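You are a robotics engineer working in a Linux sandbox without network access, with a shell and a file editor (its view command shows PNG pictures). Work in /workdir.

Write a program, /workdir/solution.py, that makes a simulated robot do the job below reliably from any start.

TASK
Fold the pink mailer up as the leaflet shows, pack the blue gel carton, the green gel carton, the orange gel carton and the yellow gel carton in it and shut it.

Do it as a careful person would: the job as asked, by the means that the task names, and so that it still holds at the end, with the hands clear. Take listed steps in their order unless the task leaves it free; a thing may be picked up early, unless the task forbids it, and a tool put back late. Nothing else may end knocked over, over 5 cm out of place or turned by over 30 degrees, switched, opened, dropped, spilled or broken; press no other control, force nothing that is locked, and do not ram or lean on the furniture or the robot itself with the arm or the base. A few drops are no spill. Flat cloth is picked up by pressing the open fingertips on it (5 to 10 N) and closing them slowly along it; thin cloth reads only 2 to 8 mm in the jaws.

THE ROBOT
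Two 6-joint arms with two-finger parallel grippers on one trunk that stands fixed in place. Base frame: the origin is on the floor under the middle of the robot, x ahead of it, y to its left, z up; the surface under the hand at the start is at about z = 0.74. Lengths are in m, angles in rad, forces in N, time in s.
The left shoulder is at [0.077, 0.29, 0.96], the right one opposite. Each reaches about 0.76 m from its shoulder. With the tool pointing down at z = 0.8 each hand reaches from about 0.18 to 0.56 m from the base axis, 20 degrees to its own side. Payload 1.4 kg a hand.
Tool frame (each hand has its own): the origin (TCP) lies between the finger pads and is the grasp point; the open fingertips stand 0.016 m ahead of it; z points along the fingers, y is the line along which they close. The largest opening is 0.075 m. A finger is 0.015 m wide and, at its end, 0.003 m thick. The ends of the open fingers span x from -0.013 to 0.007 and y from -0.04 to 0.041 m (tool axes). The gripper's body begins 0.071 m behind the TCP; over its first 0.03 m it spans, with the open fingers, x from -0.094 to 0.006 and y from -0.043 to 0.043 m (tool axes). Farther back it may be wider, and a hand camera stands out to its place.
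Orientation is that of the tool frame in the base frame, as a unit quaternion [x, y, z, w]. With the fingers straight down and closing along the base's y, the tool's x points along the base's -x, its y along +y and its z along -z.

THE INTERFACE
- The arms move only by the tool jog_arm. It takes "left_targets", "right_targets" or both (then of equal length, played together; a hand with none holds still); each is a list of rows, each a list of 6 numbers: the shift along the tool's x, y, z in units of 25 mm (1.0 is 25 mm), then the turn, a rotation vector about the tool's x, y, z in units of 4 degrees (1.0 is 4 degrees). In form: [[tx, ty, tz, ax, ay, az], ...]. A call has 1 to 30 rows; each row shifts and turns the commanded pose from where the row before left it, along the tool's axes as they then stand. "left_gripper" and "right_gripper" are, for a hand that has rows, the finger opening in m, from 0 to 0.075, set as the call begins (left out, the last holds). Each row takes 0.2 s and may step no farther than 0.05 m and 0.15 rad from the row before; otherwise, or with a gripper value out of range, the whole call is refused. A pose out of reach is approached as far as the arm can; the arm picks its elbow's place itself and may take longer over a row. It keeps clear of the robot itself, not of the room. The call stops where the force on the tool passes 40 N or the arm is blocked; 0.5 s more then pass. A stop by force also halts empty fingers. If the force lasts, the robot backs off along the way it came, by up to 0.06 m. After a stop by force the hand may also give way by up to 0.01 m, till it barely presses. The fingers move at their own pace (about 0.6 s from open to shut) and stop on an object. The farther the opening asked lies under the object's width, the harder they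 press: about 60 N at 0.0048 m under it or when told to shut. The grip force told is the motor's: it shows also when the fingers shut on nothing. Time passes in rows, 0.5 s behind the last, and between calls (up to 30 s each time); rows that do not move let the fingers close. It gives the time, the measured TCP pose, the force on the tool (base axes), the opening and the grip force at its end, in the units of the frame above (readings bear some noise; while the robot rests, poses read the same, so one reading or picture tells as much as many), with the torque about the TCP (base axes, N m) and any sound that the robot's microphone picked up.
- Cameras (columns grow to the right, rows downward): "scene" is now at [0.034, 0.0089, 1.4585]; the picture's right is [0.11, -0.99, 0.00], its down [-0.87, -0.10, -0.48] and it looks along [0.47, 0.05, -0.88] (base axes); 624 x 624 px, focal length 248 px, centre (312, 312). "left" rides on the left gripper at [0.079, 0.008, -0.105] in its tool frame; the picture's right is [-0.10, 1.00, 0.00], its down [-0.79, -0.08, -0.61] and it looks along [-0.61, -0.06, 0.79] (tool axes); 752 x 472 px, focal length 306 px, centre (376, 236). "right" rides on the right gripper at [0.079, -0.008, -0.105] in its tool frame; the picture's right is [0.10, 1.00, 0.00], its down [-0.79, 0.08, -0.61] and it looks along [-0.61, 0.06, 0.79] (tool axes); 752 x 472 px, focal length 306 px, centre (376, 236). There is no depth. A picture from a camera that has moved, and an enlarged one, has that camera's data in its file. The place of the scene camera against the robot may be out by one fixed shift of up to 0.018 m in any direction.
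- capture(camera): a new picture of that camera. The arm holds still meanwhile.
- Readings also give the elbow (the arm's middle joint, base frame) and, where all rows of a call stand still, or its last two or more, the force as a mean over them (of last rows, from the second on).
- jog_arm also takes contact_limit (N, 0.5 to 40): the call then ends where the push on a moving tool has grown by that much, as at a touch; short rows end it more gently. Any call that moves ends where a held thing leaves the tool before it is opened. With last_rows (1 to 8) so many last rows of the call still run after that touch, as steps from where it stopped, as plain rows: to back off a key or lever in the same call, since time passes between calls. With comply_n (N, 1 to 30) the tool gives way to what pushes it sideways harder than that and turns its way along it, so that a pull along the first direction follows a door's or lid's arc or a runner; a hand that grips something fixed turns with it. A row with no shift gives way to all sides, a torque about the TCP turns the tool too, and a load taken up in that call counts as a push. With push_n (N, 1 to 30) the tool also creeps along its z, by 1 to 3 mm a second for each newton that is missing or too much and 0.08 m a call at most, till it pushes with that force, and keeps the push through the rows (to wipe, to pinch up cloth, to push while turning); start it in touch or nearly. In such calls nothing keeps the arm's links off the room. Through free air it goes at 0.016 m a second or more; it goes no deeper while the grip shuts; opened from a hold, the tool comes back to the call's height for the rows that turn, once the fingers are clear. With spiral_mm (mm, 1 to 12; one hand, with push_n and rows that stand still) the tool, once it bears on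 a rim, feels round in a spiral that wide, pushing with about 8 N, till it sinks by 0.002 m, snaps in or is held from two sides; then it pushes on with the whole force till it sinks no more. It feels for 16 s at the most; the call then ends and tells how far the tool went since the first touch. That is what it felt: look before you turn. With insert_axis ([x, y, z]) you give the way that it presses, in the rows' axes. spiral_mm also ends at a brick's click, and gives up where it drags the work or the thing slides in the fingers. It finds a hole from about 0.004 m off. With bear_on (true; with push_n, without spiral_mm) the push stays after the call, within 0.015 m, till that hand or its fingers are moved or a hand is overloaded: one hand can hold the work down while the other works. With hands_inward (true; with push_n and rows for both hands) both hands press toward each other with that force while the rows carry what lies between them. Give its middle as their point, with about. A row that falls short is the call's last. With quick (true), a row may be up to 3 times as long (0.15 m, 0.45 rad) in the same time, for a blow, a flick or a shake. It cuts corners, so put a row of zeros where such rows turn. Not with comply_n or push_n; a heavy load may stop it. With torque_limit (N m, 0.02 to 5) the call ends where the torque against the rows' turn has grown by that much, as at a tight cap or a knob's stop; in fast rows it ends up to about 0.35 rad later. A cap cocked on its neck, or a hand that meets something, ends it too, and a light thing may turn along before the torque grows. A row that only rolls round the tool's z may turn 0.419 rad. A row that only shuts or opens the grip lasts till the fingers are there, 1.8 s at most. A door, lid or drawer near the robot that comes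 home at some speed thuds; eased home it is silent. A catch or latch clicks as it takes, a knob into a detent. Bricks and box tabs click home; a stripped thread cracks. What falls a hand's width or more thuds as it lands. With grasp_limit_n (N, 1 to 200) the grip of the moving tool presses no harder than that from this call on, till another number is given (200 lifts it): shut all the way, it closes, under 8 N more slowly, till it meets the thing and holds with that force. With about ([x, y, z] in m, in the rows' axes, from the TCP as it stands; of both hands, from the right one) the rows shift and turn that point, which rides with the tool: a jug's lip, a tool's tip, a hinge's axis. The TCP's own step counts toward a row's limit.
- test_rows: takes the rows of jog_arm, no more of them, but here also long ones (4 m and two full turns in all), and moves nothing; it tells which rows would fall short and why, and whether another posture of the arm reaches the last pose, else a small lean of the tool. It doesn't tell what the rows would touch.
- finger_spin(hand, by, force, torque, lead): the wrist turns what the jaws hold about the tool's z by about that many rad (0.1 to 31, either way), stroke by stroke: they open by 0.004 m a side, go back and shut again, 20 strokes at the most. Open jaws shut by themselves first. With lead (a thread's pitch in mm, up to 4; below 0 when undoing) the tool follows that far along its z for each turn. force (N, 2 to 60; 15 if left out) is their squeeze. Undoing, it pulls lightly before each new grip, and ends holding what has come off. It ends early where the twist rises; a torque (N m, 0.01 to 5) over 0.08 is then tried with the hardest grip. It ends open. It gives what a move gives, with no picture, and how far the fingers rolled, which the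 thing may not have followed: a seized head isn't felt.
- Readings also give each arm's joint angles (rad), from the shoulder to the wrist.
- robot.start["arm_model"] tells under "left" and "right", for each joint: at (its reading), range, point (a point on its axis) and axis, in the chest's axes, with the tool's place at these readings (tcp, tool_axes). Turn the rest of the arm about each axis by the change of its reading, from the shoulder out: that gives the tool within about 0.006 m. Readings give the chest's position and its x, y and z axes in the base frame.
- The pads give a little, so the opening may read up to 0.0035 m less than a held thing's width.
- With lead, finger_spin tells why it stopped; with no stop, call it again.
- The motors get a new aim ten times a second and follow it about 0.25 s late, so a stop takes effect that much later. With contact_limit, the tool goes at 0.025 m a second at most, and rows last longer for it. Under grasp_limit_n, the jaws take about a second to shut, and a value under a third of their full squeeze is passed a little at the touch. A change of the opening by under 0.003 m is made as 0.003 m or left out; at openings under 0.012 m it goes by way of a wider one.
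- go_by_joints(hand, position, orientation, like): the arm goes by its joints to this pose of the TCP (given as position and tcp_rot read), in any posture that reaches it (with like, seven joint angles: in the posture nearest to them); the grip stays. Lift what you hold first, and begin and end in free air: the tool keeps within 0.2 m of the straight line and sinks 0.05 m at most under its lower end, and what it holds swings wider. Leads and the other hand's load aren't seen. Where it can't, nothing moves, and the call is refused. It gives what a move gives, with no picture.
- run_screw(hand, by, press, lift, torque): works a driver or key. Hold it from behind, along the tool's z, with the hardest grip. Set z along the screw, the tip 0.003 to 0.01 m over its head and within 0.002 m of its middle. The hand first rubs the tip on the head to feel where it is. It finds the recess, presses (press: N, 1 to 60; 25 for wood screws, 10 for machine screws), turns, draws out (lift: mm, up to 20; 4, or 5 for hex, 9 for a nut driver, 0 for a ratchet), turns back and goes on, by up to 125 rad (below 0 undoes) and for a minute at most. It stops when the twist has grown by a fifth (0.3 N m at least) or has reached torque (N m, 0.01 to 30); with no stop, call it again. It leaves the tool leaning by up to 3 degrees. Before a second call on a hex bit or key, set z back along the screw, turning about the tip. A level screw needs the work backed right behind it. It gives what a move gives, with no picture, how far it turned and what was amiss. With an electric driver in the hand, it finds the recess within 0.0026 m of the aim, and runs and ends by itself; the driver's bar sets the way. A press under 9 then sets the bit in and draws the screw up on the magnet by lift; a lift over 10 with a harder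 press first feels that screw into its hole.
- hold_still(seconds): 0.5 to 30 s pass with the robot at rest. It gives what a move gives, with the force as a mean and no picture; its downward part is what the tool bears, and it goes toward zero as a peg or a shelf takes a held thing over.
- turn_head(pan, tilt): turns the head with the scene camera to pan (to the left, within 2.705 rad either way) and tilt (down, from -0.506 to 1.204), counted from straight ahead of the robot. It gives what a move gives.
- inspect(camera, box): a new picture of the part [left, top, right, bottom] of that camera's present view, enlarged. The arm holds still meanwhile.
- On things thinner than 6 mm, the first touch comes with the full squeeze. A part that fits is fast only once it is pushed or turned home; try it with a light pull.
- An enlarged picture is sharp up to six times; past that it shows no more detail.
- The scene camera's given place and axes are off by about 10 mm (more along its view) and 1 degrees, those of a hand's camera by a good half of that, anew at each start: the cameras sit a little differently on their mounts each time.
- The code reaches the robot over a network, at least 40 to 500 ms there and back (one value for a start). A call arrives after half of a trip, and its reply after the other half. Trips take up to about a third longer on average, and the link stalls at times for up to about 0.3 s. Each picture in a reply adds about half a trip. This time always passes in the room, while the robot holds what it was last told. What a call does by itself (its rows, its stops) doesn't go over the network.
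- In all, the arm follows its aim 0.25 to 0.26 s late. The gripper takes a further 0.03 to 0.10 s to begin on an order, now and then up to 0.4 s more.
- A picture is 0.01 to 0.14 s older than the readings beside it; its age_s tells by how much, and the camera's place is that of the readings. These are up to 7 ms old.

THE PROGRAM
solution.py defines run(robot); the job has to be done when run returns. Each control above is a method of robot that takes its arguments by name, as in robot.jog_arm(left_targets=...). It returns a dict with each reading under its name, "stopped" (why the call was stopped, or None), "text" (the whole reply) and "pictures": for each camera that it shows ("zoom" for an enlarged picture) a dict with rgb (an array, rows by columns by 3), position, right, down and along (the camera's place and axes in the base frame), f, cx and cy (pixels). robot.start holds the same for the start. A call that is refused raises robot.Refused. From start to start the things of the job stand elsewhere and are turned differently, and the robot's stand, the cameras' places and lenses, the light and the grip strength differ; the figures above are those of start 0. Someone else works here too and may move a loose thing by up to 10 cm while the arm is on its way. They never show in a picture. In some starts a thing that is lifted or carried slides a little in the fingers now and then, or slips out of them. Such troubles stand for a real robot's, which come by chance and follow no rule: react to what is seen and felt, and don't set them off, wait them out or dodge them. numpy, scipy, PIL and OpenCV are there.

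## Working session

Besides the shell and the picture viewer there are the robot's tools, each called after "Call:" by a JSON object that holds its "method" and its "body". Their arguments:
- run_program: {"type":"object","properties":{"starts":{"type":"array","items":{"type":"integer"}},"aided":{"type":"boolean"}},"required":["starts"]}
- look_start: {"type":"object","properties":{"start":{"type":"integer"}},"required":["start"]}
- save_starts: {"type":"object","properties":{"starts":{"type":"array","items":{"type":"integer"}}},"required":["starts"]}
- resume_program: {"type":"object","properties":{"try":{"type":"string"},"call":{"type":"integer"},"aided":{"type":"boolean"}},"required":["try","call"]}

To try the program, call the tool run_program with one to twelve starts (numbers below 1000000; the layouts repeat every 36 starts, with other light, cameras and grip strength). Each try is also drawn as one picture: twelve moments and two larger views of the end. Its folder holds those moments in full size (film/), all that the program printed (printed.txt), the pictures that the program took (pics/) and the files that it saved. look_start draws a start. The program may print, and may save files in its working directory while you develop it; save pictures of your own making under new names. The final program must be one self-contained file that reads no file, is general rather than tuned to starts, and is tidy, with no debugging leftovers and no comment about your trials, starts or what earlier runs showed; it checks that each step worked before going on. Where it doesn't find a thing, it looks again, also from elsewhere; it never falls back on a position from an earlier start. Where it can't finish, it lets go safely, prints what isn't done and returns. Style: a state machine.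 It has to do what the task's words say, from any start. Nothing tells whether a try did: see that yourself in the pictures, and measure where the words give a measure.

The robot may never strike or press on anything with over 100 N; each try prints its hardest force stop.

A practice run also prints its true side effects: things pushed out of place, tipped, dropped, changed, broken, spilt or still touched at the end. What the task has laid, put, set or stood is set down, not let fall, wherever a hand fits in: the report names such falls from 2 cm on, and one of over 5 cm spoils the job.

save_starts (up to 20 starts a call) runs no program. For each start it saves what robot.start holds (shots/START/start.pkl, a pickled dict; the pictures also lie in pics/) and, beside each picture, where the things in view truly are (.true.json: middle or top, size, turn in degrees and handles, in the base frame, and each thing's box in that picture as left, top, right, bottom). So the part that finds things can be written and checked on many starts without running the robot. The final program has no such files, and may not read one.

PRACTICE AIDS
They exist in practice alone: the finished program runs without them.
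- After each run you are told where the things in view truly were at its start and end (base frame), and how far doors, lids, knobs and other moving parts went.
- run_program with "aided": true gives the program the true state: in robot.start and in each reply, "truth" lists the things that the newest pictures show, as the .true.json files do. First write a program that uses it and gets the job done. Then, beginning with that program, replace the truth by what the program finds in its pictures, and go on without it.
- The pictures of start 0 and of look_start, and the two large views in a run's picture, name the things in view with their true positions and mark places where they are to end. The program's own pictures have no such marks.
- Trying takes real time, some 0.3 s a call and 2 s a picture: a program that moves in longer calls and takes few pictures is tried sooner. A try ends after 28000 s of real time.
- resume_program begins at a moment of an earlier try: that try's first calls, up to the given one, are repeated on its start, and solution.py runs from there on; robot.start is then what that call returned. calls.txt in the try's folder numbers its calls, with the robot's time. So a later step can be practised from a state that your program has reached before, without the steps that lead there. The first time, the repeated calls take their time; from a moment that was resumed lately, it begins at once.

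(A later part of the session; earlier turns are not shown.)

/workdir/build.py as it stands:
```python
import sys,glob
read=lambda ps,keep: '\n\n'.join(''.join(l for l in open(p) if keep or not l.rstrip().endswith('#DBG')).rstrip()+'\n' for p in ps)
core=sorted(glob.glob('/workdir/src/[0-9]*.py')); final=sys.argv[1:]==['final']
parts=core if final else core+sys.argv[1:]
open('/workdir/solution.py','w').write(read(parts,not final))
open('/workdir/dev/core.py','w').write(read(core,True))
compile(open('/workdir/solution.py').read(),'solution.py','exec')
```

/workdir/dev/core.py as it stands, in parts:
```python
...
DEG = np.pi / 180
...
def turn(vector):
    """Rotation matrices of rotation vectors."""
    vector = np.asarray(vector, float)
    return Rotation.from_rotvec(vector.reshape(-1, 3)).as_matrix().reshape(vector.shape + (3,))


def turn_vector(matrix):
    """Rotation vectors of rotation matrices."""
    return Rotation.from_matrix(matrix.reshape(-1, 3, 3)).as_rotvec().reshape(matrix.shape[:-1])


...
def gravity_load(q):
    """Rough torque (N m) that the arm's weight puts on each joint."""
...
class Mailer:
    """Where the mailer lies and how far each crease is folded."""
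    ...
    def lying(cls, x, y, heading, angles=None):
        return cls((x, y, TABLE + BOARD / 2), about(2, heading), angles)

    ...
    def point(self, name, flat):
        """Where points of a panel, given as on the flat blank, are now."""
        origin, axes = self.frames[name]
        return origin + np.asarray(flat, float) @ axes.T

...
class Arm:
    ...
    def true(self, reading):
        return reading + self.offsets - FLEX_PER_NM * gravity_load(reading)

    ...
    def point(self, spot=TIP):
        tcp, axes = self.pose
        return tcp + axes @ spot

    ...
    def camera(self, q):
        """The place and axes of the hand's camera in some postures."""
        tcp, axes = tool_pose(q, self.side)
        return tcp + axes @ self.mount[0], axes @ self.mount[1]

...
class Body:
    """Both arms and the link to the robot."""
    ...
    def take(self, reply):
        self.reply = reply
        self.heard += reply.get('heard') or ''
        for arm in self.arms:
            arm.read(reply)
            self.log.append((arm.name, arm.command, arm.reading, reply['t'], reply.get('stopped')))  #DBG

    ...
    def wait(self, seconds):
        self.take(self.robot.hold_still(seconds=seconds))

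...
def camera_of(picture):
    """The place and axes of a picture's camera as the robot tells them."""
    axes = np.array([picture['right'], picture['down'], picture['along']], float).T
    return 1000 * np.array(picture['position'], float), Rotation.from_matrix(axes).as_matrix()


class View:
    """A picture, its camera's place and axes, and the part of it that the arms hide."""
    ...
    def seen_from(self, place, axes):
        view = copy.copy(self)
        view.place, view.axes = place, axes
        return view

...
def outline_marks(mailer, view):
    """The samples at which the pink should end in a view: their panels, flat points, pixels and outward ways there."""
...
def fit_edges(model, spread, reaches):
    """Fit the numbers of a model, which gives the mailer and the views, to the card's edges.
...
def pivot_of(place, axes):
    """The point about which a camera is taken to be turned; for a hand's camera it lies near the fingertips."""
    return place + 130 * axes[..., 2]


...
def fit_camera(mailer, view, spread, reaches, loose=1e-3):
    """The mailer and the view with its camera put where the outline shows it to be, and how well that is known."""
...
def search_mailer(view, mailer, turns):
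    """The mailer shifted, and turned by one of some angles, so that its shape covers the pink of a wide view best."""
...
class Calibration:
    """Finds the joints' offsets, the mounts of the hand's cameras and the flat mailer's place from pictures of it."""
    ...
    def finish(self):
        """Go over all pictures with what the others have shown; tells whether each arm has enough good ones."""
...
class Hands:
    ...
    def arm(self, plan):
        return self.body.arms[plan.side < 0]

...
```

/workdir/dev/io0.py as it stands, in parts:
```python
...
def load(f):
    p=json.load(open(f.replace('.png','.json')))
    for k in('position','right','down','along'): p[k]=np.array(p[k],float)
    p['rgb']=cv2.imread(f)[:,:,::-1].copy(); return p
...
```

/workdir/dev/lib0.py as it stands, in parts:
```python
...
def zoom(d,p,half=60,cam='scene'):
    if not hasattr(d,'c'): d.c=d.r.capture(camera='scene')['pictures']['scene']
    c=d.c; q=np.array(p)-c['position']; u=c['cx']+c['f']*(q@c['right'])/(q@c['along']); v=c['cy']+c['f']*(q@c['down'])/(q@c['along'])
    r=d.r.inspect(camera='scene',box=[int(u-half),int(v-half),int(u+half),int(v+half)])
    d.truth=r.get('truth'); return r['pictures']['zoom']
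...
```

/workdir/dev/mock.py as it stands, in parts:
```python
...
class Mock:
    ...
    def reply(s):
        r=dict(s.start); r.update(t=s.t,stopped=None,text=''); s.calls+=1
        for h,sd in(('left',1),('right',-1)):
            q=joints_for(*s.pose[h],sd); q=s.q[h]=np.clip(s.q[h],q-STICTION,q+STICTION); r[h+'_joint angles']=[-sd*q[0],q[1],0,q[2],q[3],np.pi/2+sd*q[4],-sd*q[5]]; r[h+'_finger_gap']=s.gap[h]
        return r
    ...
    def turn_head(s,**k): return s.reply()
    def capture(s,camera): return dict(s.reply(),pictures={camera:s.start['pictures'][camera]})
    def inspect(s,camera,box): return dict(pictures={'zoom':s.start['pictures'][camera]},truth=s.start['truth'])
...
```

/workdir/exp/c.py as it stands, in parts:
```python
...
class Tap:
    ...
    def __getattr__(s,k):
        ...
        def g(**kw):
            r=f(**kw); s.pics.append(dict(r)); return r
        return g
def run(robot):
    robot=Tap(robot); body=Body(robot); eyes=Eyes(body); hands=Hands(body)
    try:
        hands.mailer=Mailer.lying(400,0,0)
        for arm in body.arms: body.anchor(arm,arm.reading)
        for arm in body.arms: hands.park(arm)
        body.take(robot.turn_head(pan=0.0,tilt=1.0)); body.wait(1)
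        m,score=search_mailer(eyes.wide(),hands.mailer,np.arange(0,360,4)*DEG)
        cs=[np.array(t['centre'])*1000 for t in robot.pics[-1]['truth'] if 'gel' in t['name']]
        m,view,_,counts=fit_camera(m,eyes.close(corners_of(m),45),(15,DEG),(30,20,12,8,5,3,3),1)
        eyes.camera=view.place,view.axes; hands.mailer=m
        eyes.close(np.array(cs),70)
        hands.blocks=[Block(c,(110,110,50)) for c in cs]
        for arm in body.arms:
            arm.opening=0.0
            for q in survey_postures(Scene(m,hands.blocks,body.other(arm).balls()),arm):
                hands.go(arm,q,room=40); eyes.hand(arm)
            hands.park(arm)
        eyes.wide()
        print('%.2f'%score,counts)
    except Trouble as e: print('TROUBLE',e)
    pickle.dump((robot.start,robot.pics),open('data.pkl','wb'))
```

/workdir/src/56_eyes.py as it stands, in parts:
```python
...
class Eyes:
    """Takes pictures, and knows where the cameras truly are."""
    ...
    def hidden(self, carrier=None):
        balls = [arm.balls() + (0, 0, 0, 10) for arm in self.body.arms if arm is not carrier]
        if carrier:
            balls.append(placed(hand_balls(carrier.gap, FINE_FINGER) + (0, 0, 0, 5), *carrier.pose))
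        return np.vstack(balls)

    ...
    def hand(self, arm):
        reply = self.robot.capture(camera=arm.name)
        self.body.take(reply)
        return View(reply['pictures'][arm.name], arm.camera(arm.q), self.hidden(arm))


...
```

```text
start 10: the program crashed; ended at 16 s after 11 calls; force stops 0; side effects: none; picture: runs/055_start10/film.png
truly, at the start (base frame, m): pink mailer middle [0.283, 0.174, 0.741], turned -18.0 degrees; blue gel carton middle [0.726, 0.073, 0.766], turned 146.0 degrees; pink mailer inside top [0.284, 0.177, 0.743], turned -18.0 degrees; green gel carton middle [0.683, 0.017, 0.766], turned 141.0 degrees; orange gel carton middle [0.64, -0.038, 0.766], turned 144.0 degrees; yellow gel carton middle [0.598, -0.094, 0.766], turned 140.0 degrees; pink mailer right outer wall middle [0.416, 0.13, 0.741], turned to 0.0 degrees (shut 90.0, open 0.0); pink mailer back wall middle [0.314, 0.267, 0.741], turned to -0.0 degrees (shut 90.0, open 0.0); pink mailer right back ear middle [0.441, 0.223, 0.741], turned to 0.0 degrees (shut 90.0, open 0.0); pink mailer right wall top middle [0.449, 0.119, 0.741], turned to 0.0 degrees (shut 90.0, open 0.0); pink mailer front wall middle [0.252, 0.081, 0.741], turned to 0.0 degrees (shut 90.0, open 0.0); pink mailer right front ear middle [0.381, 0.039, 0.741], turned to -0.0 degrees (shut 90.0, open 0.0); pink mailer right inner wall middle [0.481, 0.108, 0.741], turned to 0.0 degrees (shut 90.0, open 0.0); pink mailer lid middle [0.344, 0.358, 0.741], turned to 0.0 degrees (shut 90.0, open 0.0); pink mailer right lid wing middle [0.459, 0.322, 0.741], turned to 0.0 degrees (shut 90.0, open 0.0); pink mailer left outer wall middle [0.15, 0.218, 0.741], turned to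 0.0 degrees (shut 90.0, open 0.0)
truly, at the end (base frame, m): pink mailer middle [0.283, 0.174, 0.741], turned -18.0 degrees; blue gel carton middle [0.726, 0.073, 0.766], turned 146.0 degrees; pink mailer inside top [0.284, 0.177, 0.743], turned -18.0 degrees; green gel carton middle [0.683, 0.017, 0.766], turned 141.0 degrees; orange gel carton middle [0.64, -0.038, 0.766], turned 144.0 degrees; yellow gel carton middle [0.598, -0.094, 0.766], turned 140.0 degrees; pink mailer lid middle [0.344, 0.358, 0.741], turned to 0.0 degrees (shut 90.0, open 0.0); pink mailer back wall middle [0.314, 0.267, 0.741], turned to -0.0 degrees (shut 90.0, open 0.0); pink mailer left lid wing middle [0.23, 0.398, 0.741], turned to 0.0 degrees (shut 90.0, open 0.0); pink mailer tuck flap middle [0.373, 0.446, 0.741], turned to -0.0 degrees (shut 90.0, open 0.0); pink mailer right lid wing middle [0.459, 0.322, 0.741], turned to 0.0 degrees (shut 90.0, open 0.0); pink mailer left back ear middle [0.185, 0.308, 0.741], turned to 0.0 degrees (shut 90.0, open 0.0); pink mailer right back ear middle [0.441, 0.223, 0.741], turned to 0.0 degrees (shut 90.0, open 0.0); pink mailer left outer wall middle [0.15, 0.218, 0.741], turned to 0.0 degrees (shut 90.0, open 0.0); pink mailer right outer wall middle [0.416, 0.13, 0.741], turned to 0.0 degrees (shut 90.0, open 0.0); pink mailer left wall top middle [0.117, 0.229, 0.741], turned to 0.0 degrees (shut 90.0, open 0.0)
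truly, parts that move: pink mailer right outer wall turns from 90 (shut) to 0 (open) degrees: 0 at the start, 0 to 0 on the way, 0 at the end; pink mailer back wall turns from 90 (shut) to 0 (open) degrees: -0 at the start, -0 to -0 on the way, -0 at the end; pink mailer right back ear turns from 90 (shut) to 0 (open) degrees: 0 at the start, 0 to 0 on the way, 0 at the end; pink mailer right wall top turns from 90 (shut) to 0 (open) degrees: 0 at the start, 0 to 0 on the way, 0 at the end; pink mailer front wall turns from 90 (shut) to 0 (open) degrees: 0 at the start, 0 to 0 on the way, 0 at the end; pink mailer right front ear turns from 90 (shut) to 0 (open) degrees: -0 at the start, -0 to -0 on the way, -0 at the end; pink mailer right inner wall turns from 90 (shut) to 0 (open) degrees: 0 at the start, 0 to 0 on the way, 0 at the end; pink mailer lid turns from 90 (shut) to 0 (open) degrees: 0 at the start, 0 to 0 on the way, 0 at the end
Traceback (most recent call last):
  File "solution.py", line 1931, in run
    hands.go(arm,q,room=40); eyes.hand(arm)
                             ~~~~~~~~~^^^^^
  File "solution.py", line 1582, in hand
    self.body.take(reply)
    ~~~~~~~~~~~~~~^^^^^^^
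  File "solution.py", line 1210, in take
    arm.read(reply)
    ~~~~~~~~^^^^^^^
  File "solution.py", line 1125, in read
    angles = reply[self.name + '_joint angles']
             ~~~~~^^^^^^^^^^^^^^^^^^^^^^^^^^^^^
KeyError: 'left_joint angles'

start 20: the program crashed; ended at 20 s after 11 calls; force stops 0; side effects: none; picture: runs/055_start20/film.png
truly, at the start (base frame, m): pink mailer middle [0.332, 0.195, 0.741], turned -46.0 degrees; blue gel carton middle [0.739, 0.064, 0.766], turned 126.0 degrees; pink mailer inside top [0.335, 0.198, 0.743], turned -46.0 degrees; green gel carton middle [0.68, 0.026, 0.766], turned 121.0 degrees; orange gel carton middle [0.622, -0.012, 0.766], turned 124.0 degrees; yellow gel carton middle [0.563, -0.05, 0.766], turned 120.0 degrees; pink mailer back wall middle [0.402, 0.264, 0.741], turned to -0.0 degrees (shut 90.0, open 0.0); pink mailer left back ear middle [0.307, 0.36, 0.741], turned to 0.0 degrees (shut 90.0, open 0.0); pink mailer left outer wall middle [0.234, 0.296, 0.741], turned to 0.0 degrees (shut 90.0, open 0.0); pink mailer left wall top middle [0.21, 0.321, 0.741], turned to 0.0 degrees (shut 90.0, open 0.0); pink mailer lid middle [0.471, 0.331, 0.741], turned to 0.0 degrees (shut 90.0, open 0.0); pink mailer front wall middle [0.262, 0.127, 0.741], turned to 0.0 degrees (shut 90.0, open 0.0); pink mailer left lid wing middle [0.389, 0.418, 0.741], turned to 0.0 degrees (shut 90.0, open 0.0); pink mailer left front ear middle [0.169, 0.225, 0.741], turned to -0.0 degrees (shut 90.0, open 0.0); pink mailer right back ear middle [0.495, 0.166, 0.741], turned to 0.0 degrees (shut 90.0, open 0.0); pink mailer left inner wall middle [0.186, 0.346, 0.741], turned to 0.0 degrees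 (shut 90.0, open 0.0)
truly, at the end (base frame, m): pink mailer middle [0.332, 0.195, 0.741], turned -46.0 degrees; blue gel carton middle [0.739, 0.064, 0.766], turned 126.0 degrees; pink mailer inside top [0.335, 0.198, 0.743], turned -46.0 degrees; green gel carton middle [0.68, 0.026, 0.766], turned 121.0 degrees; orange gel carton middle [0.622, -0.012, 0.766], turned 124.0 degrees; yellow gel carton middle [0.563, -0.05, 0.766], turned 120.0 degrees; pink mailer left back ear middle [0.307, 0.36, 0.741], turned to 0.0 degrees (shut 90.0, open 0.0); pink mailer left wall top middle [0.21, 0.321, 0.741], turned to 0.0 degrees (shut 90.0, open 0.0); pink mailer left inner wall middle [0.186, 0.346, 0.741], turned to 0.0 degrees (shut 90.0, open 0.0); pink mailer left outer wall middle [0.234, 0.296, 0.741], turned to 0.0 degrees (shut 90.0, open 0.0); pink mailer left lid wing middle [0.389, 0.418, 0.741], turned to 0.0 degrees (shut 90.0, open 0.0); pink mailer back wall middle [0.402, 0.264, 0.741], turned to -0.0 degrees (shut 90.0, open 0.0); pink mailer left front ear middle [0.169, 0.225, 0.741], turned to -0.0 degrees (shut 90.0, open 0.0); pink mailer lid middle [0.471, 0.331, 0.741], turned to 0.0 degrees (shut 90.0, open 0.0); pink mailer front wall middle [0.262, 0.127, 0.741], turned to 0.0 degrees (shut 90.0, open 0.0); pink mailer tuck flap middle [0.538, 0.395, 0.741], turned to -0.0 degrees (shut 90.0, open 0.0)
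truly, parts that move: pink mailer back wall turns from 90 (shut) to 0 (open) degrees: -0 at the start, -0 to -0 on the way, -0 at the end; pink mailer left back ear turns from 90 (shut) to 0 (open) degrees: 0 at the start, 0 to 0 on the way, 0 at the end; pink mailer left outer wall turns from 90 (shut) to 0 (open) degrees: 0 at the start, 0 to 0 on the way, 0 at the end; pink mailer left wall top turns from 90 (shut) to 0 (open) degrees: 0 at the start, 0 to 0 on the way, 0 at the end; pink mailer lid turns from 90 (shut) to 0 (open) degrees: 0 at the start, 0 to 0 on the way, 0 at the end; pink mailer front wall turns from 90 (shut) to 0 (open) degrees: 0 at the start, 0 to 0 on the way, 0 at the end; pink mailer left lid wing turns from 90 (shut) to 0 (open) degrees: 0 at the start, 0 to 0 on the way, 0 at the end; pink mailer left front ear turns from 90 (shut) to 0 (open) degrees: -0 at the start, -0 to -0 on the way, -0 at the end
Traceback (most recent call last):
  File "solution.py", line 1931, in run
    hands.go(arm,q,room=40); eyes.hand(arm)
                             ~~~~~~~~~^^^^^
  File "solution.py", line 1582, in hand
    self.body.take(reply)
    ~~~~~~~~~~~~~~^^^^^^^
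  File "solution.py", line 1210, in take
    arm.read(reply)
    ~~~~~~~~^^^^^^^
  File "solution.py", line 1125, in read
    angles = reply[self.name + '_joint angles']
             ~~~~~^^^^^^^^^^^^^^^^^^^^^^^^^^^^^
KeyError: 'left_joint angles'

start 27: the program crashed; ended at 14 s after 11 calls; force stops 0; side effects: none; picture: runs/055_start27/film.png
truly, at the start (base frame, m): pink mailer middle [0.347, 0.211, 0.741], turned -84.0 degrees; blue gel carton middle [0.495, -0.016, 0.766], turned -66.0 degrees; pink mailer inside top [0.351, 0.211, 0.743], turned -84.0 degrees; green gel carton middle [0.56, 0.008, 0.766], turned -71.0 degrees; orange gel carton middle [0.626, 0.033, 0.766], turned -68.0 degrees; yellow gel carton middle [0.691, 0.058, 0.766], turned -72.0 degrees; pink mailer front wall middle [0.25, 0.201, 0.741], turned to 0.0 degrees (shut 90.0, open 0.0); pink mailer left outer wall middle [0.332, 0.35, 0.741], turned to 0.0 degrees (shut 90.0, open 0.0); pink mailer right inner wall middle [0.369, 0.003, 0.741], turned to 0.0 degrees (shut 90.0, open 0.0); pink mailer back wall middle [0.445, 0.221, 0.741], turned to -0.0 degrees (shut 90.0, open 0.0); pink mailer right front ear middle [0.265, 0.067, 0.741], turned to -0.0 degrees (shut 90.0, open 0.0); pink mailer left front ear middle [0.237, 0.335, 0.741], turned to -0.0 degrees (shut 90.0, open 0.0); pink mailer right wall top middle [0.366, 0.037, 0.741], turned to 0.0 degrees (shut 90.0, open 0.0); pink mailer left wall top middle [0.329, 0.385, 0.741], turned to 0.0 degrees (shut 90.0, open 0.0); pink mailer left back ear middle [0.429, 0.355, 0.741], turned to 0.0 degrees (shut 90.0, open 0.0); pink mailer right outer wall middle [0.362, 0.072, 0.741], turned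 to 0.0 degrees (shut 90.0, open 0.0)
truly, at the end (base frame, m): pink mailer middle [0.347, 0.211, 0.741], turned -84.0 degrees; blue gel carton middle [0.495, -0.016, 0.766], turned -66.0 degrees; pink mailer inside top [0.351, 0.211, 0.743], turned -84.0 degrees; green gel carton middle [0.56, 0.008, 0.766], turned -71.0 degrees; orange gel carton middle [0.626, 0.033, 0.766], turned -68.0 degrees; yellow gel carton middle [0.691, 0.058, 0.766], turned -72.0 degrees; pink mailer left wall top middle [0.329, 0.385, 0.741], turned to 0.0 degrees (shut 90.0, open 0.0); pink mailer left outer wall middle [0.332, 0.35, 0.741], turned to 0.0 degrees (shut 90.0, open 0.0); pink mailer left inner wall middle [0.325, 0.419, 0.741], turned to 0.0 degrees (shut 90.0, open 0.0); pink mailer left front ear middle [0.237, 0.335, 0.741], turned to -0.0 degrees (shut 90.0, open 0.0); pink mailer left back ear middle [0.429, 0.355, 0.741], turned to 0.0 degrees (shut 90.0, open 0.0); pink mailer front wall middle [0.25, 0.201, 0.741], turned to 0.0 degrees (shut 90.0, open 0.0); pink mailer back wall middle [0.445, 0.221, 0.741], turned to -0.0 degrees (shut 90.0, open 0.0); pink mailer left lid wing middle [0.529, 0.352, 0.741], turned to 0.0 degrees (shut 90.0, open 0.0); pink mailer lid middle [0.541, 0.232, 0.741], turned to 0.0 degrees (shut 90.0, open 0.0); pink mailer right outer wall middle [0.362, 0.072, 0.741], turned to 0.0 degrees (shut 90.0, open 0.0)
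truly, parts that move: pink mailer front wall turns from 90 (shut) to 0 (open) degrees: 0 at the start, 0 to 0 on the way, 0 at the end; pink mailer left outer wall turns from 90 (shut) to 0 (open) degrees: 0 at the start, 0 to 0 on the way, 0 at the end; pink mailer right inner wall turns from 90 (shut) to 0 (open) degrees: 0 at the start, 0 to 0 on the way, 0 at the end; pink mailer back wall turns from 90 (shut) to 0 (open) degrees: -0 at the start, -0 to -0 on the way, -0 at the end; pink mailer right front ear turns from 90 (shut) to 0 (open) degrees: -0 at the start, -0 to -0 on the way, -0 at the end; pink mailer left front ear turns from 90 (shut) to 0 (open) degrees: -0 at the start, -0 to -0 on the way, -0 at the end; pink mailer right wall top turns from 90 (shut) to 0 (open) degrees: 0 at the start, 0 to 0 on the way, 0 at the end; pink mailer left wall top turns from 90 (shut) to 0 (open) degrees: 0 at the start, 0 to 0 on the way, 0 at the end
Traceback (most recent call last):
  File "solution.py", line 1931, in run
    hands.go(arm,q,room=40); eyes.hand(arm)
                             ~~~~~~~~~^^^^^
  File "solution.py", line 1582, in hand
    self.body.take(reply)
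    ~~~~~~~~~~~~~~^^^^^^^
  File "solution.py", line 1210, in take
    arm.read(reply)
    ~~~~~~~~^^^^^^^
  File "solution.py", line 1125, in read
    angles = reply[self.name + '_joint angles']
             ~~~~~^^^^^^^^^^^^^^^^^^^^^^^^^^^^^
KeyError: 'left_joint angles'

start 14: the program crashed; ended at 19 s after 11 calls; force stops 0; side effects: none; picture: runs/055_start14/film.png
truly, at the start (base frame, m): pink mailer middle [0.267, 0.203, 0.741], turned -10.0 degrees; blue gel carton middle [0.512, -0.044, 0.766], turned -54.0 degrees; pink mailer inside top [0.268, 0.207, 0.743], turned -10.0 degrees; green gel carton middle [0.571, -0.007, 0.766], turned -59.0 degrees; orange gel carton middle [0.63, 0.031, 0.766], turned -56.0 degrees; yellow gel carton middle [0.689, 0.068, 0.766], turned -60.0 degrees; pink mailer front wall middle [0.25, 0.107, 0.741], turned to 0.0 degrees (shut 90.0, open 0.0); pink mailer right outer wall middle [0.405, 0.179, 0.741], turned to 0.0 degrees (shut 90.0, open 0.0); pink mailer right front ear middle [0.383, 0.085, 0.741], turned to -0.0 degrees (shut 90.0, open 0.0); pink mailer back wall middle [0.284, 0.3, 0.741], turned to -0.0 degrees (shut 90.0, open 0.0); pink mailer right wall top middle [0.44, 0.173, 0.741], turned to 0.0 degrees (shut 90.0, open 0.0); pink mailer right back ear middle [0.417, 0.275, 0.741], turned to 0.0 degrees (shut 90.0, open 0.0); pink mailer right inner wall middle [0.473, 0.167, 0.741], turned to 0.0 degrees (shut 90.0, open 0.0); pink mailer lid middle [0.301, 0.395, 0.741], turned to 0.0 degrees (shut 90.0, open 0.0); pink mailer right lid wing middle [0.42, 0.376, 0.741], turned to 0.0 degrees (shut 90.0, open 0.0); carton board middle [0.6, 0.012, 0.744], turned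 -57.0 degrees
truly, at the end (base frame, m): pink mailer middle [0.267, 0.203, 0.741], turned -10.0 degrees; blue gel carton middle [0.512, -0.044, 0.766], turned -54.0 degrees; pink mailer inside top [0.268, 0.207, 0.743], turned -10.0 degrees; green gel carton middle [0.571, -0.007, 0.766], turned -59.0 degrees; orange gel carton middle [0.63, 0.031, 0.766], turned -56.0 degrees; yellow gel carton middle [0.689, 0.068, 0.766], turned -60.0 degrees; pink mailer right back ear middle [0.417, 0.275, 0.741], turned to 0.0 degrees (shut 90.0, open 0.0); pink mailer right lid wing middle [0.42, 0.376, 0.741], turned to 0.0 degrees (shut 90.0, open 0.0); pink mailer back wall middle [0.284, 0.3, 0.741], turned to -0.0 degrees (shut 90.0, open 0.0); pink mailer lid middle [0.301, 0.395, 0.741], turned to 0.0 degrees (shut 90.0, open 0.0); pink mailer right outer wall middle [0.405, 0.179, 0.741], turned to 0.0 degrees (shut 90.0, open 0.0); pink mailer right wall top middle [0.44, 0.173, 0.741], turned to 0.0 degrees (shut 90.0, open 0.0); pink mailer right inner wall middle [0.473, 0.167, 0.741], turned to 0.0 degrees (shut 90.0, open 0.0); pink mailer tuck flap middle [0.317, 0.486, 0.741], turned to -0.0 degrees (shut 90.0, open 0.0); pink mailer right front ear middle [0.383, 0.085, 0.741], turned to -0.0 degrees (shut 90.0, open 0.0); pink mailer left lid wing middle [0.182, 0.417, 0.741], turned to 0.0 degrees (shut 90.0, open 0.0)
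truly, parts that move: pink mailer front wall turns from 90 (shut) to 0 (open) degrees: 0 at the start, 0 to 0 on the way, 0 at the end; pink mailer right outer wall turns from 90 (shut) to 0 (open) degrees: 0 at the start, 0 to 0 on the way, 0 at the end; pink mailer right front ear turns from 90 (shut) to 0 (open) degrees: -0 at the start, -0 to -0 on the way, -0 at the end; pink mailer back wall turns from 90 (shut) to 0 (open) degrees: -0 at the start, -0 to -0 on the way, -0 at the end; pink mailer right wall top turns from 90 (shut) to 0 (open) degrees: 0 at the start, 0 to 0 on the way, 0 at the end; pink mailer right back ear turns from 90 (shut) to 0 (open) degrees: 0 at the start, 0 to 0 on the way, 0 at the end; pink mailer right inner wall turns from 90 (shut) to 0 (open) degrees: 0 at the start, 0 to 0 on the way, 0 at the end; pink mailer lid turns from 90 (shut) to 0 (open) degrees: 0 at the start, 0 to 0 on the way, 0 at the end
Traceback (most recent call last):
  File "solution.py", line 1931, in run
    hands.go(arm,q,room=40); eyes.hand(arm)
                             ~~~~~~~~~^^^^^
  File "solution.py", line 1582, in hand
    self.body.take(reply)
    ~~~~~~~~~~~~~~^^^^^^^
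  File "solution.py", line 1210, in take
    arm.read(reply)
    ~~~~~~~~^^^^^^^
  File "solution.py", line 1125, in read
    angles = reply[self.name + '_joint angles']
             ~~~~~^^^^^^^^^^^^^^^^^^^^^^^^^^^^^
KeyError: 'left_joint angles'

start 29: the program crashed; ended at 21 s after 11 calls; force stops 0; side effects: none; picture: runs/055_start29/film.png
truly, at the start (base frame, m): pink mailer middle [0.281, 0.217, 0.741], turned -18.0 degrees; blue gel carton middle [0.682, -0.114, 0.766], turned 78.0 degrees; pink mailer inside top [0.282, 0.22, 0.743], turned -18.0 degrees; green gel carton middle [0.615, -0.096, 0.766], turned 73.0 degrees; orange gel carton middle [0.547, -0.078, 0.766], turned 76.0 degrees; yellow gel carton middle [0.479, -0.06, 0.766], turned 72.0 degrees; pink mailer right outer wall middle [0.414, 0.173, 0.741], turned to 0.0 degrees (shut 90.0, open 0.0); pink mailer right wall top middle [0.447, 0.162, 0.741], turned to 0.0 degrees (shut 90.0, open 0.0); pink mailer right front ear middle [0.379, 0.083, 0.741], turned to -0.0 degrees (shut 90.0, open 0.0); pink mailer front wall middle [0.251, 0.124, 0.741], turned to 0.0 degrees (shut 90.0, open 0.0); pink mailer right back ear middle [0.439, 0.267, 0.741], turned to 0.0 degrees (shut 90.0, open 0.0); pink mailer right inner wall middle [0.48, 0.152, 0.741], turned to 0.0 degrees (shut 90.0, open 0.0); pink mailer back wall middle [0.312, 0.31, 0.741], turned to -0.0 degrees (shut 90.0, open 0.0); pink mailer right lid wing middle [0.456, 0.366, 0.741], turned to 0.0 degrees (shut 90.0, open 0.0); pink mailer lid middle [0.341, 0.401, 0.741], turned to 0.0 degrees (shut 90.0, open 0.0); pink mailer left back ear middle [0.183, 0.35, 0.741], turned to 0.0 degrees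 (shut 90.0, open 0.0)
truly, at the end (base frame, m): pink mailer middle [0.281, 0.217, 0.741], turned -18.0 degrees; blue gel carton middle [0.682, -0.114, 0.766], turned 78.0 degrees; pink mailer inside top [0.282, 0.22, 0.743], turned -18.0 degrees; green gel carton middle [0.615, -0.096, 0.766], turned 73.0 degrees; orange gel carton middle [0.547, -0.078, 0.766], turned 76.0 degrees; yellow gel carton middle [0.479, -0.06, 0.766], turned 72.0 degrees; pink mailer back wall middle [0.312, 0.31, 0.741], turned to -0.0 degrees (shut 90.0, open 0.0); pink mailer lid middle [0.341, 0.401, 0.741], turned to 0.0 degrees (shut 90.0, open 0.0); pink mailer right back ear middle [0.439, 0.267, 0.741], turned to 0.0 degrees (shut 90.0, open 0.0); pink mailer right lid wing middle [0.456, 0.366, 0.741], turned to 0.0 degrees (shut 90.0, open 0.0); pink mailer left lid wing middle [0.227, 0.44, 0.741], turned to 0.0 degrees (shut 90.0, open 0.0); pink mailer left back ear middle [0.183, 0.35, 0.741], turned to 0.0 degrees (shut 90.0, open 0.0); pink mailer tuck flap middle [0.37, 0.49, 0.741], turned to -0.0 degrees (shut 90.0, open 0.0); pink mailer right outer wall middle [0.414, 0.173, 0.741], turned to 0.0 degrees (shut 90.0, open 0.0); pink mailer left outer wall middle [0.148, 0.26, 0.741], turned to 0.0 degrees (shut 90.0, open 0.0); pink mailer right wall top middle [0.447, 0.162, 0.741], turned to 0.0 degrees (shut 90.0, open 0.0)
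truly, parts that move: pink mailer right outer wall turns from 90 (shut) to 0 (open) degrees: 0 at the start, 0 to 0 on the way, 0 at the end; pink mailer right wall top turns from 90 (shut) to 0 (open) degrees: 0 at the start, 0 to 0 on the way, 0 at the end; pink mailer right front ear turns from 90 (shut) to 0 (open) degrees: -0 at the start, -0 to -0 on the way, -0 at the end; pink mailer front wall turns from 90 (shut) to 0 (open) degrees: 0 at the start, 0 to 0 on the way, 0 at the end; pink mailer right back ear turns from 90 (shut) to 0 (open) degrees: 0 at the start, 0 to 0 on the way, 0 at the end; pink mailer right inner wall turns from 90 (shut) to 0 (open) degrees: 0 at the start, 0 to 0 on the way, 0 at the end; pink mailer back wall turns from 90 (shut) to 0 (open) degrees: -0 at the start, -0 to -0 on the way, -0 at the end; pink mailer right lid wing turns from 90 (shut) to 0 (open) degrees: 0 at the start, 0 to 0 on the way, 0 at the end
Traceback (most recent call last):
  File "solution.py", line 1931, in run
    hands.go(arm,q,room=40); eyes.hand(arm)
                             ~~~~~~~~~^^^^^
  File "solution.py", line 1582, in hand
    self.body.take(reply)
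    ~~~~~~~~~~~~~~^^^^^^^
  File "solution.py", line 1210, in take
    arm.read(reply)
    ~~~~~~~~^^^^^^^
  File "solution.py", line 1125, in read
    angles = reply[self.name + '_joint angles']
             ~~~~~^^^^^^^^^^^^^^^^^^^^^^^^^^^^^
KeyError: 'left_joint angles'
```

```bash
cd /workdir
python3 - <<'EOF'
p='src/56_eyes.py'; s=open(p).read()
s=s.replace("""        reply = self.robot.capture(camera=arm.name)
        self.body.take(reply)
        return View(reply['pictures'][arm.name], arm.camera(arm.q), self.hidden(arm))""","""        self.body.wait(0.5)
        return View(self.robot.capture(camera=arm.name)['pictures'][arm.name], arm.camera(arm.q), self.hidden(arm))""")
open(p,'w').write(s)
p='dev/mock.py'; s=open(p).read()
s=s.replace("dict(s.reply(),pictures={camera:s.start['pictures'][camera]})","dict(pictures={camera:s.start['pictures'][camera]},truth=s.start['truth'])")
open(p,'w').write(s)
p='exp/c.py'; s=open(p).read()
s=s.replace("s.pics.append(dict(r))","s.pics.append({**s.body.reply,**r})").replace("eyes=Eyes(body);","eyes=Eyes(body); robot.body=body;")
open(p,'w').write(s)
EOF
python3 build.py exp/c.py && python3 dev/mock.py 7; ls runs/055_start9/pics; python3 - <<'EOF'
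import cv2,glob,numpy as np
ims=[cv2.resize(cv2.imread(sorted(glob.glob(f'/workdir/runs/055_start{n}/pics/*zoom.png'))[-1]),(400,400)) for n in (2,15,20,23)]
cv2.imwrite('/workdir/pics/a.png',np.hstack(ims))
EOF
```

```text
0.45 (np.int64(215), np.int64(100))
start 7 sim 136 calls 50 cpu 1.5
000_left.json
000_left.png
000_right.json
000_right.png
000_scene.json
000_scene.png
009_scene.json
009_scene.png
010_zoom.json
010_zoom.png
011_zoom.json
011_zoom.png
013_left.json
013_left.png
```

Call:
{"method": "run_program", "body": {"starts": [9], "aided": true}}

```text
start 9: the program ran to its end; ended at 121 s after 68 calls; force stops 0; side effects: none; picture: runs/056_start9/film.png
truly, at the start (base frame, m): pink mailer middle [0.357, 0.334, 0.741], turned -11.0 degrees; blue gel carton middle [0.678, 0.097, 0.766], turned 144.0 degrees; pink mailer inside top [0.358, 0.338, 0.743], turned -11.0 degrees; green gel carton middle [0.634, 0.043, 0.766], turned 139.0 degrees; orange gel carton middle [0.59, -0.011, 0.766], turned 142.0 degrees; yellow gel carton middle [0.545, -0.065, 0.766], turned 138.0 degrees; pink mailer back wall middle [0.376, 0.43, 0.741], turned to -0.0 degrees (shut 90.0, open 0.0); pink mailer front wall middle [0.338, 0.238, 0.741], turned to 0.0 degrees (shut 90.0, open 0.0); pink mailer left outer wall middle [0.22, 0.362, 0.741], turned to 0.0 degrees (shut 90.0, open 0.0); pink mailer right outer wall middle [0.494, 0.307, 0.741], turned to 0.0 degrees (shut 90.0, open 0.0); pink mailer left back ear middle [0.244, 0.455, 0.741], turned to 0.0 degrees (shut 90.0, open 0.0); pink mailer right back ear middle [0.508, 0.403, 0.741], turned to 0.0 degrees (shut 90.0, open 0.0); pink mailer left wall top middle [0.185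, 0.368, 0.741], turned to 0.0 degrees (shut 90.0, open 0.0); pink mailer lid middle [0.395, 0.525, 0.741], turned to 0.0 degrees (shut 90.0, open 0.0); pink mailer left front ear middle [0.206, 0.266, 0.741], turned to -0.0 degrees (shut 90.0, open 0.0); pink mailer right wall top middle [0.528, 0.3, 0.741], turned to 0.0 degrees (shut 90.0, open 0.0)
truly, at the end (base frame, m): pink mailer middle [0.357, 0.334, 0.741], turned -11.0 degrees; blue gel carton middle [0.678, 0.097, 0.766], turned 144.0 degrees; pink mailer inside top [0.358, 0.338, 0.743], turned -11.0 degrees; green gel carton middle [0.634, 0.043, 0.766], turned 139.0 degrees; orange gel carton middle [0.59, -0.011, 0.766], turned 142.0 degrees; yellow gel carton middle [0.545, -0.065, 0.766], turned 138.0 degrees; pink mailer left lid wing middle [0.277, 0.55, 0.741], turned to 0.0 degrees (shut 90.0, open 0.0); pink mailer left back ear middle [0.244, 0.455, 0.741], turned to 0.0 degrees (shut 90.0, open 0.0); teal face towel middle [0.217, 0.738, 0.762], its own corners [[0.231, 0.855, 0.745], [0.24, 0.721, 0.743], [0.285, 0.761, 0.753], [0.067, 0.748, 0.743]], 24% lying open; pink mailer left inner wall middle [0.152, 0.375, 0.741], turned to 0.0 degrees (shut 90.0, open 0.0); pink mailer left wall top middle [0.185, 0.368, 0.741], turned to 0.0 degrees (shut 90.0, open 0.0); pink mailer left outer wall middle [0.22, 0.362, 0.741], turned to 0.0 degrees (shut 90.0, open 0.0); pink mailer lid middle [0.395, 0.525, 0.741], turned to 0.0 degrees (shut 90.0, open 0.0); pink mailer back wall middle [0.376, 0.43, 0.741], turned to -0.0 degrees (shut 90.0, open 0.0); pink mailer tuck flap middle [0.413, 0.616, 0.741], turned to -0.0 degrees (shut 90.0, open 0.0); pink mailer left front ear middle [0.206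, 0.266, 0.741], turned to -0.0 degrees (shut 90.0, open 0.0)
truly, parts that move: pink mailer back wall turns from 90 (shut) to 0 (open) degrees: -0 at the start, -0 to -0 on the way, -0 at the end; pink mailer front wall turns from 90 (shut) to 0 (open) degrees: 0 at the start, 0 to 0 on the way, 0 at the end; pink mailer left outer wall turns from 90 (shut) to 0 (open) degrees: 0 at the start, 0 to 0 on the way, 0 at the end; pink mailer right outer wall turns from 90 (shut) to 0 (open) degrees: 0 at the start, 0 to 0 on the way, 0 at the end; pink mailer left back ear turns from 90 (shut) to 0 (open) degrees: 0 at the start, 0 to 0 on the way, 0 at the end; pink mailer right back ear turns from 90 (shut) to 0 (open) degrees: 0 at the start, 0 to 0 on the way, 0 at the end; pink mailer left wall top turns from 90 (shut) to 0 (open) degrees: 0 at the start, 0 to 0 on the way, 0 at the end; pink mailer lid turns from 90 (shut) to 0 (open) degrees: 0 at the start, 0 to 0 on the way, 0 at the end
1.17 (np.int64(256), np.int64(4))
```

View /workdir/pics/a.png

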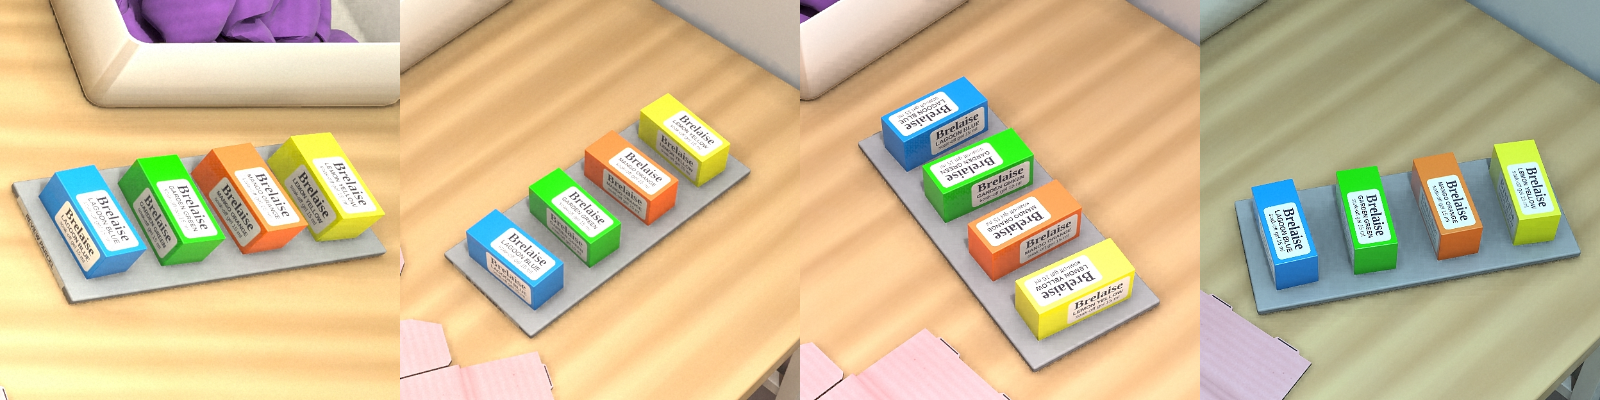

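```bash
cd /workdir && cat > dev/c1.py <<'EOF'
import sys,pickle,time,glob; sys.path.insert(0,'/workdir/dev')
from core import *
np.set_printoptions(suppress=True,precision=1,linewidth=200)
class R: pass
def calib(run,verbose=True):
    start,pics=pickle.load(open(run+'/data.pkl','rb'))
    r=R(); r.start=start; b=Body(r); e=Eyes(b); T={t['name']:t for p in pics for t in p['truth']}
    b.take(pics[0]); p=pics[0]['pictures']['scene']; wide=View(p,camera_of(p),e.hidden())
    m,s=search_mailer(wide,Mailer.lying(400,0,0),np.arange(0,360,4)*DEG)
    p=pics[1]['pictures']['zoom']; m,zv,_,c=fit_camera(m,View(p,camera_of(p),e.hidden()),(15,DEG),(30,20,12,8,5,3,3),1)
    cal=Calibration(b.arms,m); t=time.time()
    for rep in pics[3:-1]:
        b.take(rep); n=list(rep['pictures'])[0]; arm=b.arms[n=='right']
        cal.shots.append((arm,arm.reading,View(rep['pictures'][n],arm.camera(arm.q),e.hidden(arm))))
    ok=cal.finish(); tm=T['pink mailer']; tp=np.array(tm['centre'][:2])*1000
    res=[]
    for i,(pv,ax,w) in cal.fits.items():
        arm,rd,_=cal.shots[i]; cam=arm.camera(arm.true(rd))
        res.append(np.r_[pivot_of(*cam)-cal.mailer.point('base',pv),turn_vector(cam[1]@(cal.mailer.axes@ax).T)/DEG])
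        if verbose: print(i,arm.name[0],res[-1],np.sqrt(np.diag(np.linalg.inv(w.T@w)))[:3])
    print(run[-12:],ok,len(cal.fits),'first',m.place[:2]-tp,'final',cal.mailer.place[:2]-tp,'%.2f'%((cal.mailer.heading/DEG-tm['yaw']+180)%360-180),'rms',np.sqrt(np.mean(np.square(res),0)).round(2).tolist(),'%.0fs'%(time.time()-t))
    x=cal.x*cal.spread
    for k in(0,12): print('   ',x[k:k+6]/DEG,x[k+6:k+9],x[k+9:k+12]/DEG)
    cam=(cal.mailer.point('base',(zv.place-m.place)@m.axes),cal.mailer.axes@m.axes.T@zv.axes)
    return b,e,cal,cam,pics,T
if __name__=='__main__':
    for run in sorted(glob.glob('/workdir/runs/'+sys.argv[1]+'*')): calib(run,len(sys.argv)>2)
EOF
python3 dev/c1.py 056 v
```

```text
0 l [ 0.2 -0.   0.1  0.1  0.   0. ] [0.8 0.8 0.7]
1 l [-0.4 -0.9  0.7  0.2 -0.1 -0.3] [1.  0.8 0.7]
2 l [ 0.2 -0.5  0.8 -0.3 -0.  -0.2] [0.8 0.7 0.7]
3 l [ 0.2  0.8 -0.1  0.   0.   0.3] [1.  0.8 0.7]
4 l [ 0.9  0.7 -1.   0.   0.2  0.1] [1.  0.7 1.2]
5 l [-0.4  0.7 -0.3 -0.   0.1 -0.1] [0.8 0.8 0.7]
6 l [ 0.3 -0.   0.2  0.1  0.2 -0.2] [1.5 1.2 1.1]
7 l [-0.6  0.4 -0.5 -0.3 -0.1 -0.1] [0.9 1.1 0.8]
8 l [ 0.7 -1.9  0.3 -0.3  0.3  0.3] [0.9 0.8 1. ]
10 r [-1.  -2.6 -0.8  0.   0.2  0.2] [1.5 1.2 1.4]
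11 r [-1.4  1.9  1.1  0.1  0.2 -0.1] [1.2 0.9 0.8]
12 r [ 0.7 -0.4  2.2  0.   0.7  0.4] [1.6 0.9 1.5]
13 r [-1.2  1.5  3.1  0.3  0.3  0.2] [0.9 0.7 1.1]
14 r [ 3.1  0.9  0.   0.2  0.2 -0.3] [1.  0.8 1.5]
15 r [ 0.5 -3.4 -3.1  0.  -0.2 -0.2] [1.  1.3 0.9]
17 r [ 0.2 -0.  -0.1 -0.5  0.9 -0.9] [1.8 1.  1. ]
s/056_start9 True 16 first [ 2.4 -7.6] final [5.5 1. ] -0.24 rms [1.02, 1.4, 1.32, 0.21, 0.32, 0.31] 4s
    [-0.3 -0.3  0.  -1.4  1.2 -1.3] [-9.2  2.1 12.4] [ 0.2  0.8 -0.2]
    [-0.1  0.8 -1.  -0.5 -0.4 -0.4] [ 3.3 -2.4 -8.1] [0.  0.2 0. ]
```

```bash
cd /workdir && cat > dev/c2.py <<'EOF'
from c1 import *
def fit_f(mailer,view,reaches):
    pivot=pivot_of(view.place,view.axes)
    def model(x):
        R=turn(x[3:6]); v=view.seen_from(pivot+x[:3]+R@(view.place-pivot),R@view.axes); v.focal=view.focal*(1+x[6]); return mailer,[v]
    x,cov,c=fit_edges(model,np.r_[[30]*3,[.05]*3,.1],reaches); return x,np.sqrt(np.diag(cov)),c
b,e,cal,cam,pics,T=calib(glob.glob('/workdir/runs/056*')[0],False)
for i,(arm,rd,v) in enumerate(cal.shots):
    v=v.seen_from(*arm.camera(arm.true(rd))); x,s,c=fit_f(cal.mailer,v,(12,8,5,3,3,3))
    print(i,arm.name[0],'f%% %.1f +- %.1f'%(x[6]*100,s[6]*100),np.array(c),'dist %.0f'%np.linalg.norm(v.place-cal.mailer.place),(rd/DEG).round().astype(int),gravity_load(rd))
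p=pics[1]['pictures']['zoom']; x,s,c=fit_f(cal.mailer,View(p,cam),(5,3,3,3)); print(x[6]*100,s[6]*100,c,cam[0]-camera_of(p)[0])
ims=[]
for i in (0,8,9,13,15,16):
    arm,rd,v=cal.shots[i]; v=v.seen_from(*arm.camera(arm.true(rd))); im=v.rgb[:,:,::-1].astype('u1').copy(); im[v.open<.5]//=2
    for q in outline_marks(cal.mailer,v)[2]: cv2.circle(im,tuple(np.round(q).astype(int).tolist()),1,(255,0,0),-1)
    ims.append(cv2.resize(im,(533,334)))
cv2.imwrite('/workdir/pics/a.png',np.vstack([np.hstack(ims[:3]),np.hstack(ims[3:])]))
EOF
python3 dev/c2.py
```

```text
s/056_start9 True 16 first [ 2.4 -7.6] final [5.5 1. ] -0.24 rms [1.02, 1.4, 1.32, 0.21, 0.32, 0.31] 3s
    [-0.3 -0.3  0.  -1.4  1.2 -1.3] [-9.2  2.1 12.4] [ 0.2  0.8 -0.2]
    [-0.1  0.8 -1.  -0.5 -0.4 -0.4] [ 3.3 -2.4 -8.1] [0.  0.2 0. ]
0 l f% 1.8 +- 2.4 [137  10] dist 238 [ 34  43 108  74 -45 -18] [ 0.  -7.9 -2.2  1.1 -0.3 -0. ]
1 l f% 0.0 +- 0.5 [176   7] dist 230 [   6   14  107   70   21 -105] [ 0.  -6.4 -4.4  0.3  0.1  0. ]
2 l f% 7.1 +- 2.9 [178   6] dist 251 [-30  45  94  80  30  31] [ 0.  -8.8 -3.   1.   0.2  0. ]
3 l f% -0.3 +- 0.5 [184   5] dist 223 [-22  32 140  -5  72  77] [ 0.  -6.5 -2.1 -0.3  0.5  0. ]
4 l f% 0.3 +- 1.4 [108   8] dist 277 [ -9  18 131 -30   7 -76] [ 0.  -7.4 -4.8 -1.4  0.  -0. ]
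5 l f% 0.5 +- 0.3 [149  11] dist 269 [ 32 -21 156  21 -28 -64] [ 0.  -1.9 -4.8 -0.6 -0.3 -0. ]
6 l f% 0.2 +- 0.7 [116   4] dist 236 [ 23  -8 134  54 -36  95] [ 0.  -3.4 -4.5  0.  -0.3  0. ]
7 l f% 2.8 +- 4.4 [129  21] dist 301 [-23 -17 140  52  24 103] [ 0.  -2.5 -4.8 -0.1  0.3 -0. ]
8 l f% 0.8 +- 0.4 [216  36] dist 422 [ -50   -6  124   56   23 -103] [ 0.  -4.1 -5.  -0.2  0.2 -0. ]
9 r f% 2.2 +- 3.2 [178  61] dist 662 [ -4  25 118  11  70 -57] [ 0.  -7.8 -4.4 -0.6  0.4  0. ]
10 r f% 0.7 +- 0.8 [246  18] dist 572 [ 33   1 120  36  30 -88] [ 0.  -5.5 -5.3 -0.6  0.2 -0. ]
11 r f% 0.2 +- 0.5 [290  81] dist 349 [46 41 97  0 48 -8] [  0.  -10.4  -5.   -0.9   0.3   0. ]
12 r f% 0.5 +- 1.7 [133   6] dist 306 [ 61  44  65  50 -14  95] [  0.  -11.2  -5.5  -0.5  -0.1   0. ]
13 r f% 0.7 +- 0.7 [199   9] dist 296 [ 68  71  39  32 -33 -87] [  0.  -13.5  -5.8  -0.9  -0.3  -0. ]
14 r f% 1.3 +- 0.5 [132   8] dist 266 [40 73 42  1 47 51] [  0.  -13.9  -6.1  -1.2   0.2   0. ]
15 r f% 1.4 +- 0.9 [277  55] dist 492 [ 23  68  34  63  59 -59] [  0.  -12.8  -5.3  -0.3   0.4   0. ]
16 r f% 17.4 +- 2.4 [150 133] dist 460 [ 32  20 141 -47  42   6] [ 0.  -6.8 -3.9 -1.3  0.1  0. ]
17 r f% 0.1 +- 0.6 [254  22] dist 450 [ 65  18 135 -40 -39 -33] [ 0.  -7.1 -4.5 -1.3 -0.1 -0. ]
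-1.6112674552134159 0.7863160038803514 (np.int64(258), np.int64(4)) [  8.9   5.4 -12. ]
```

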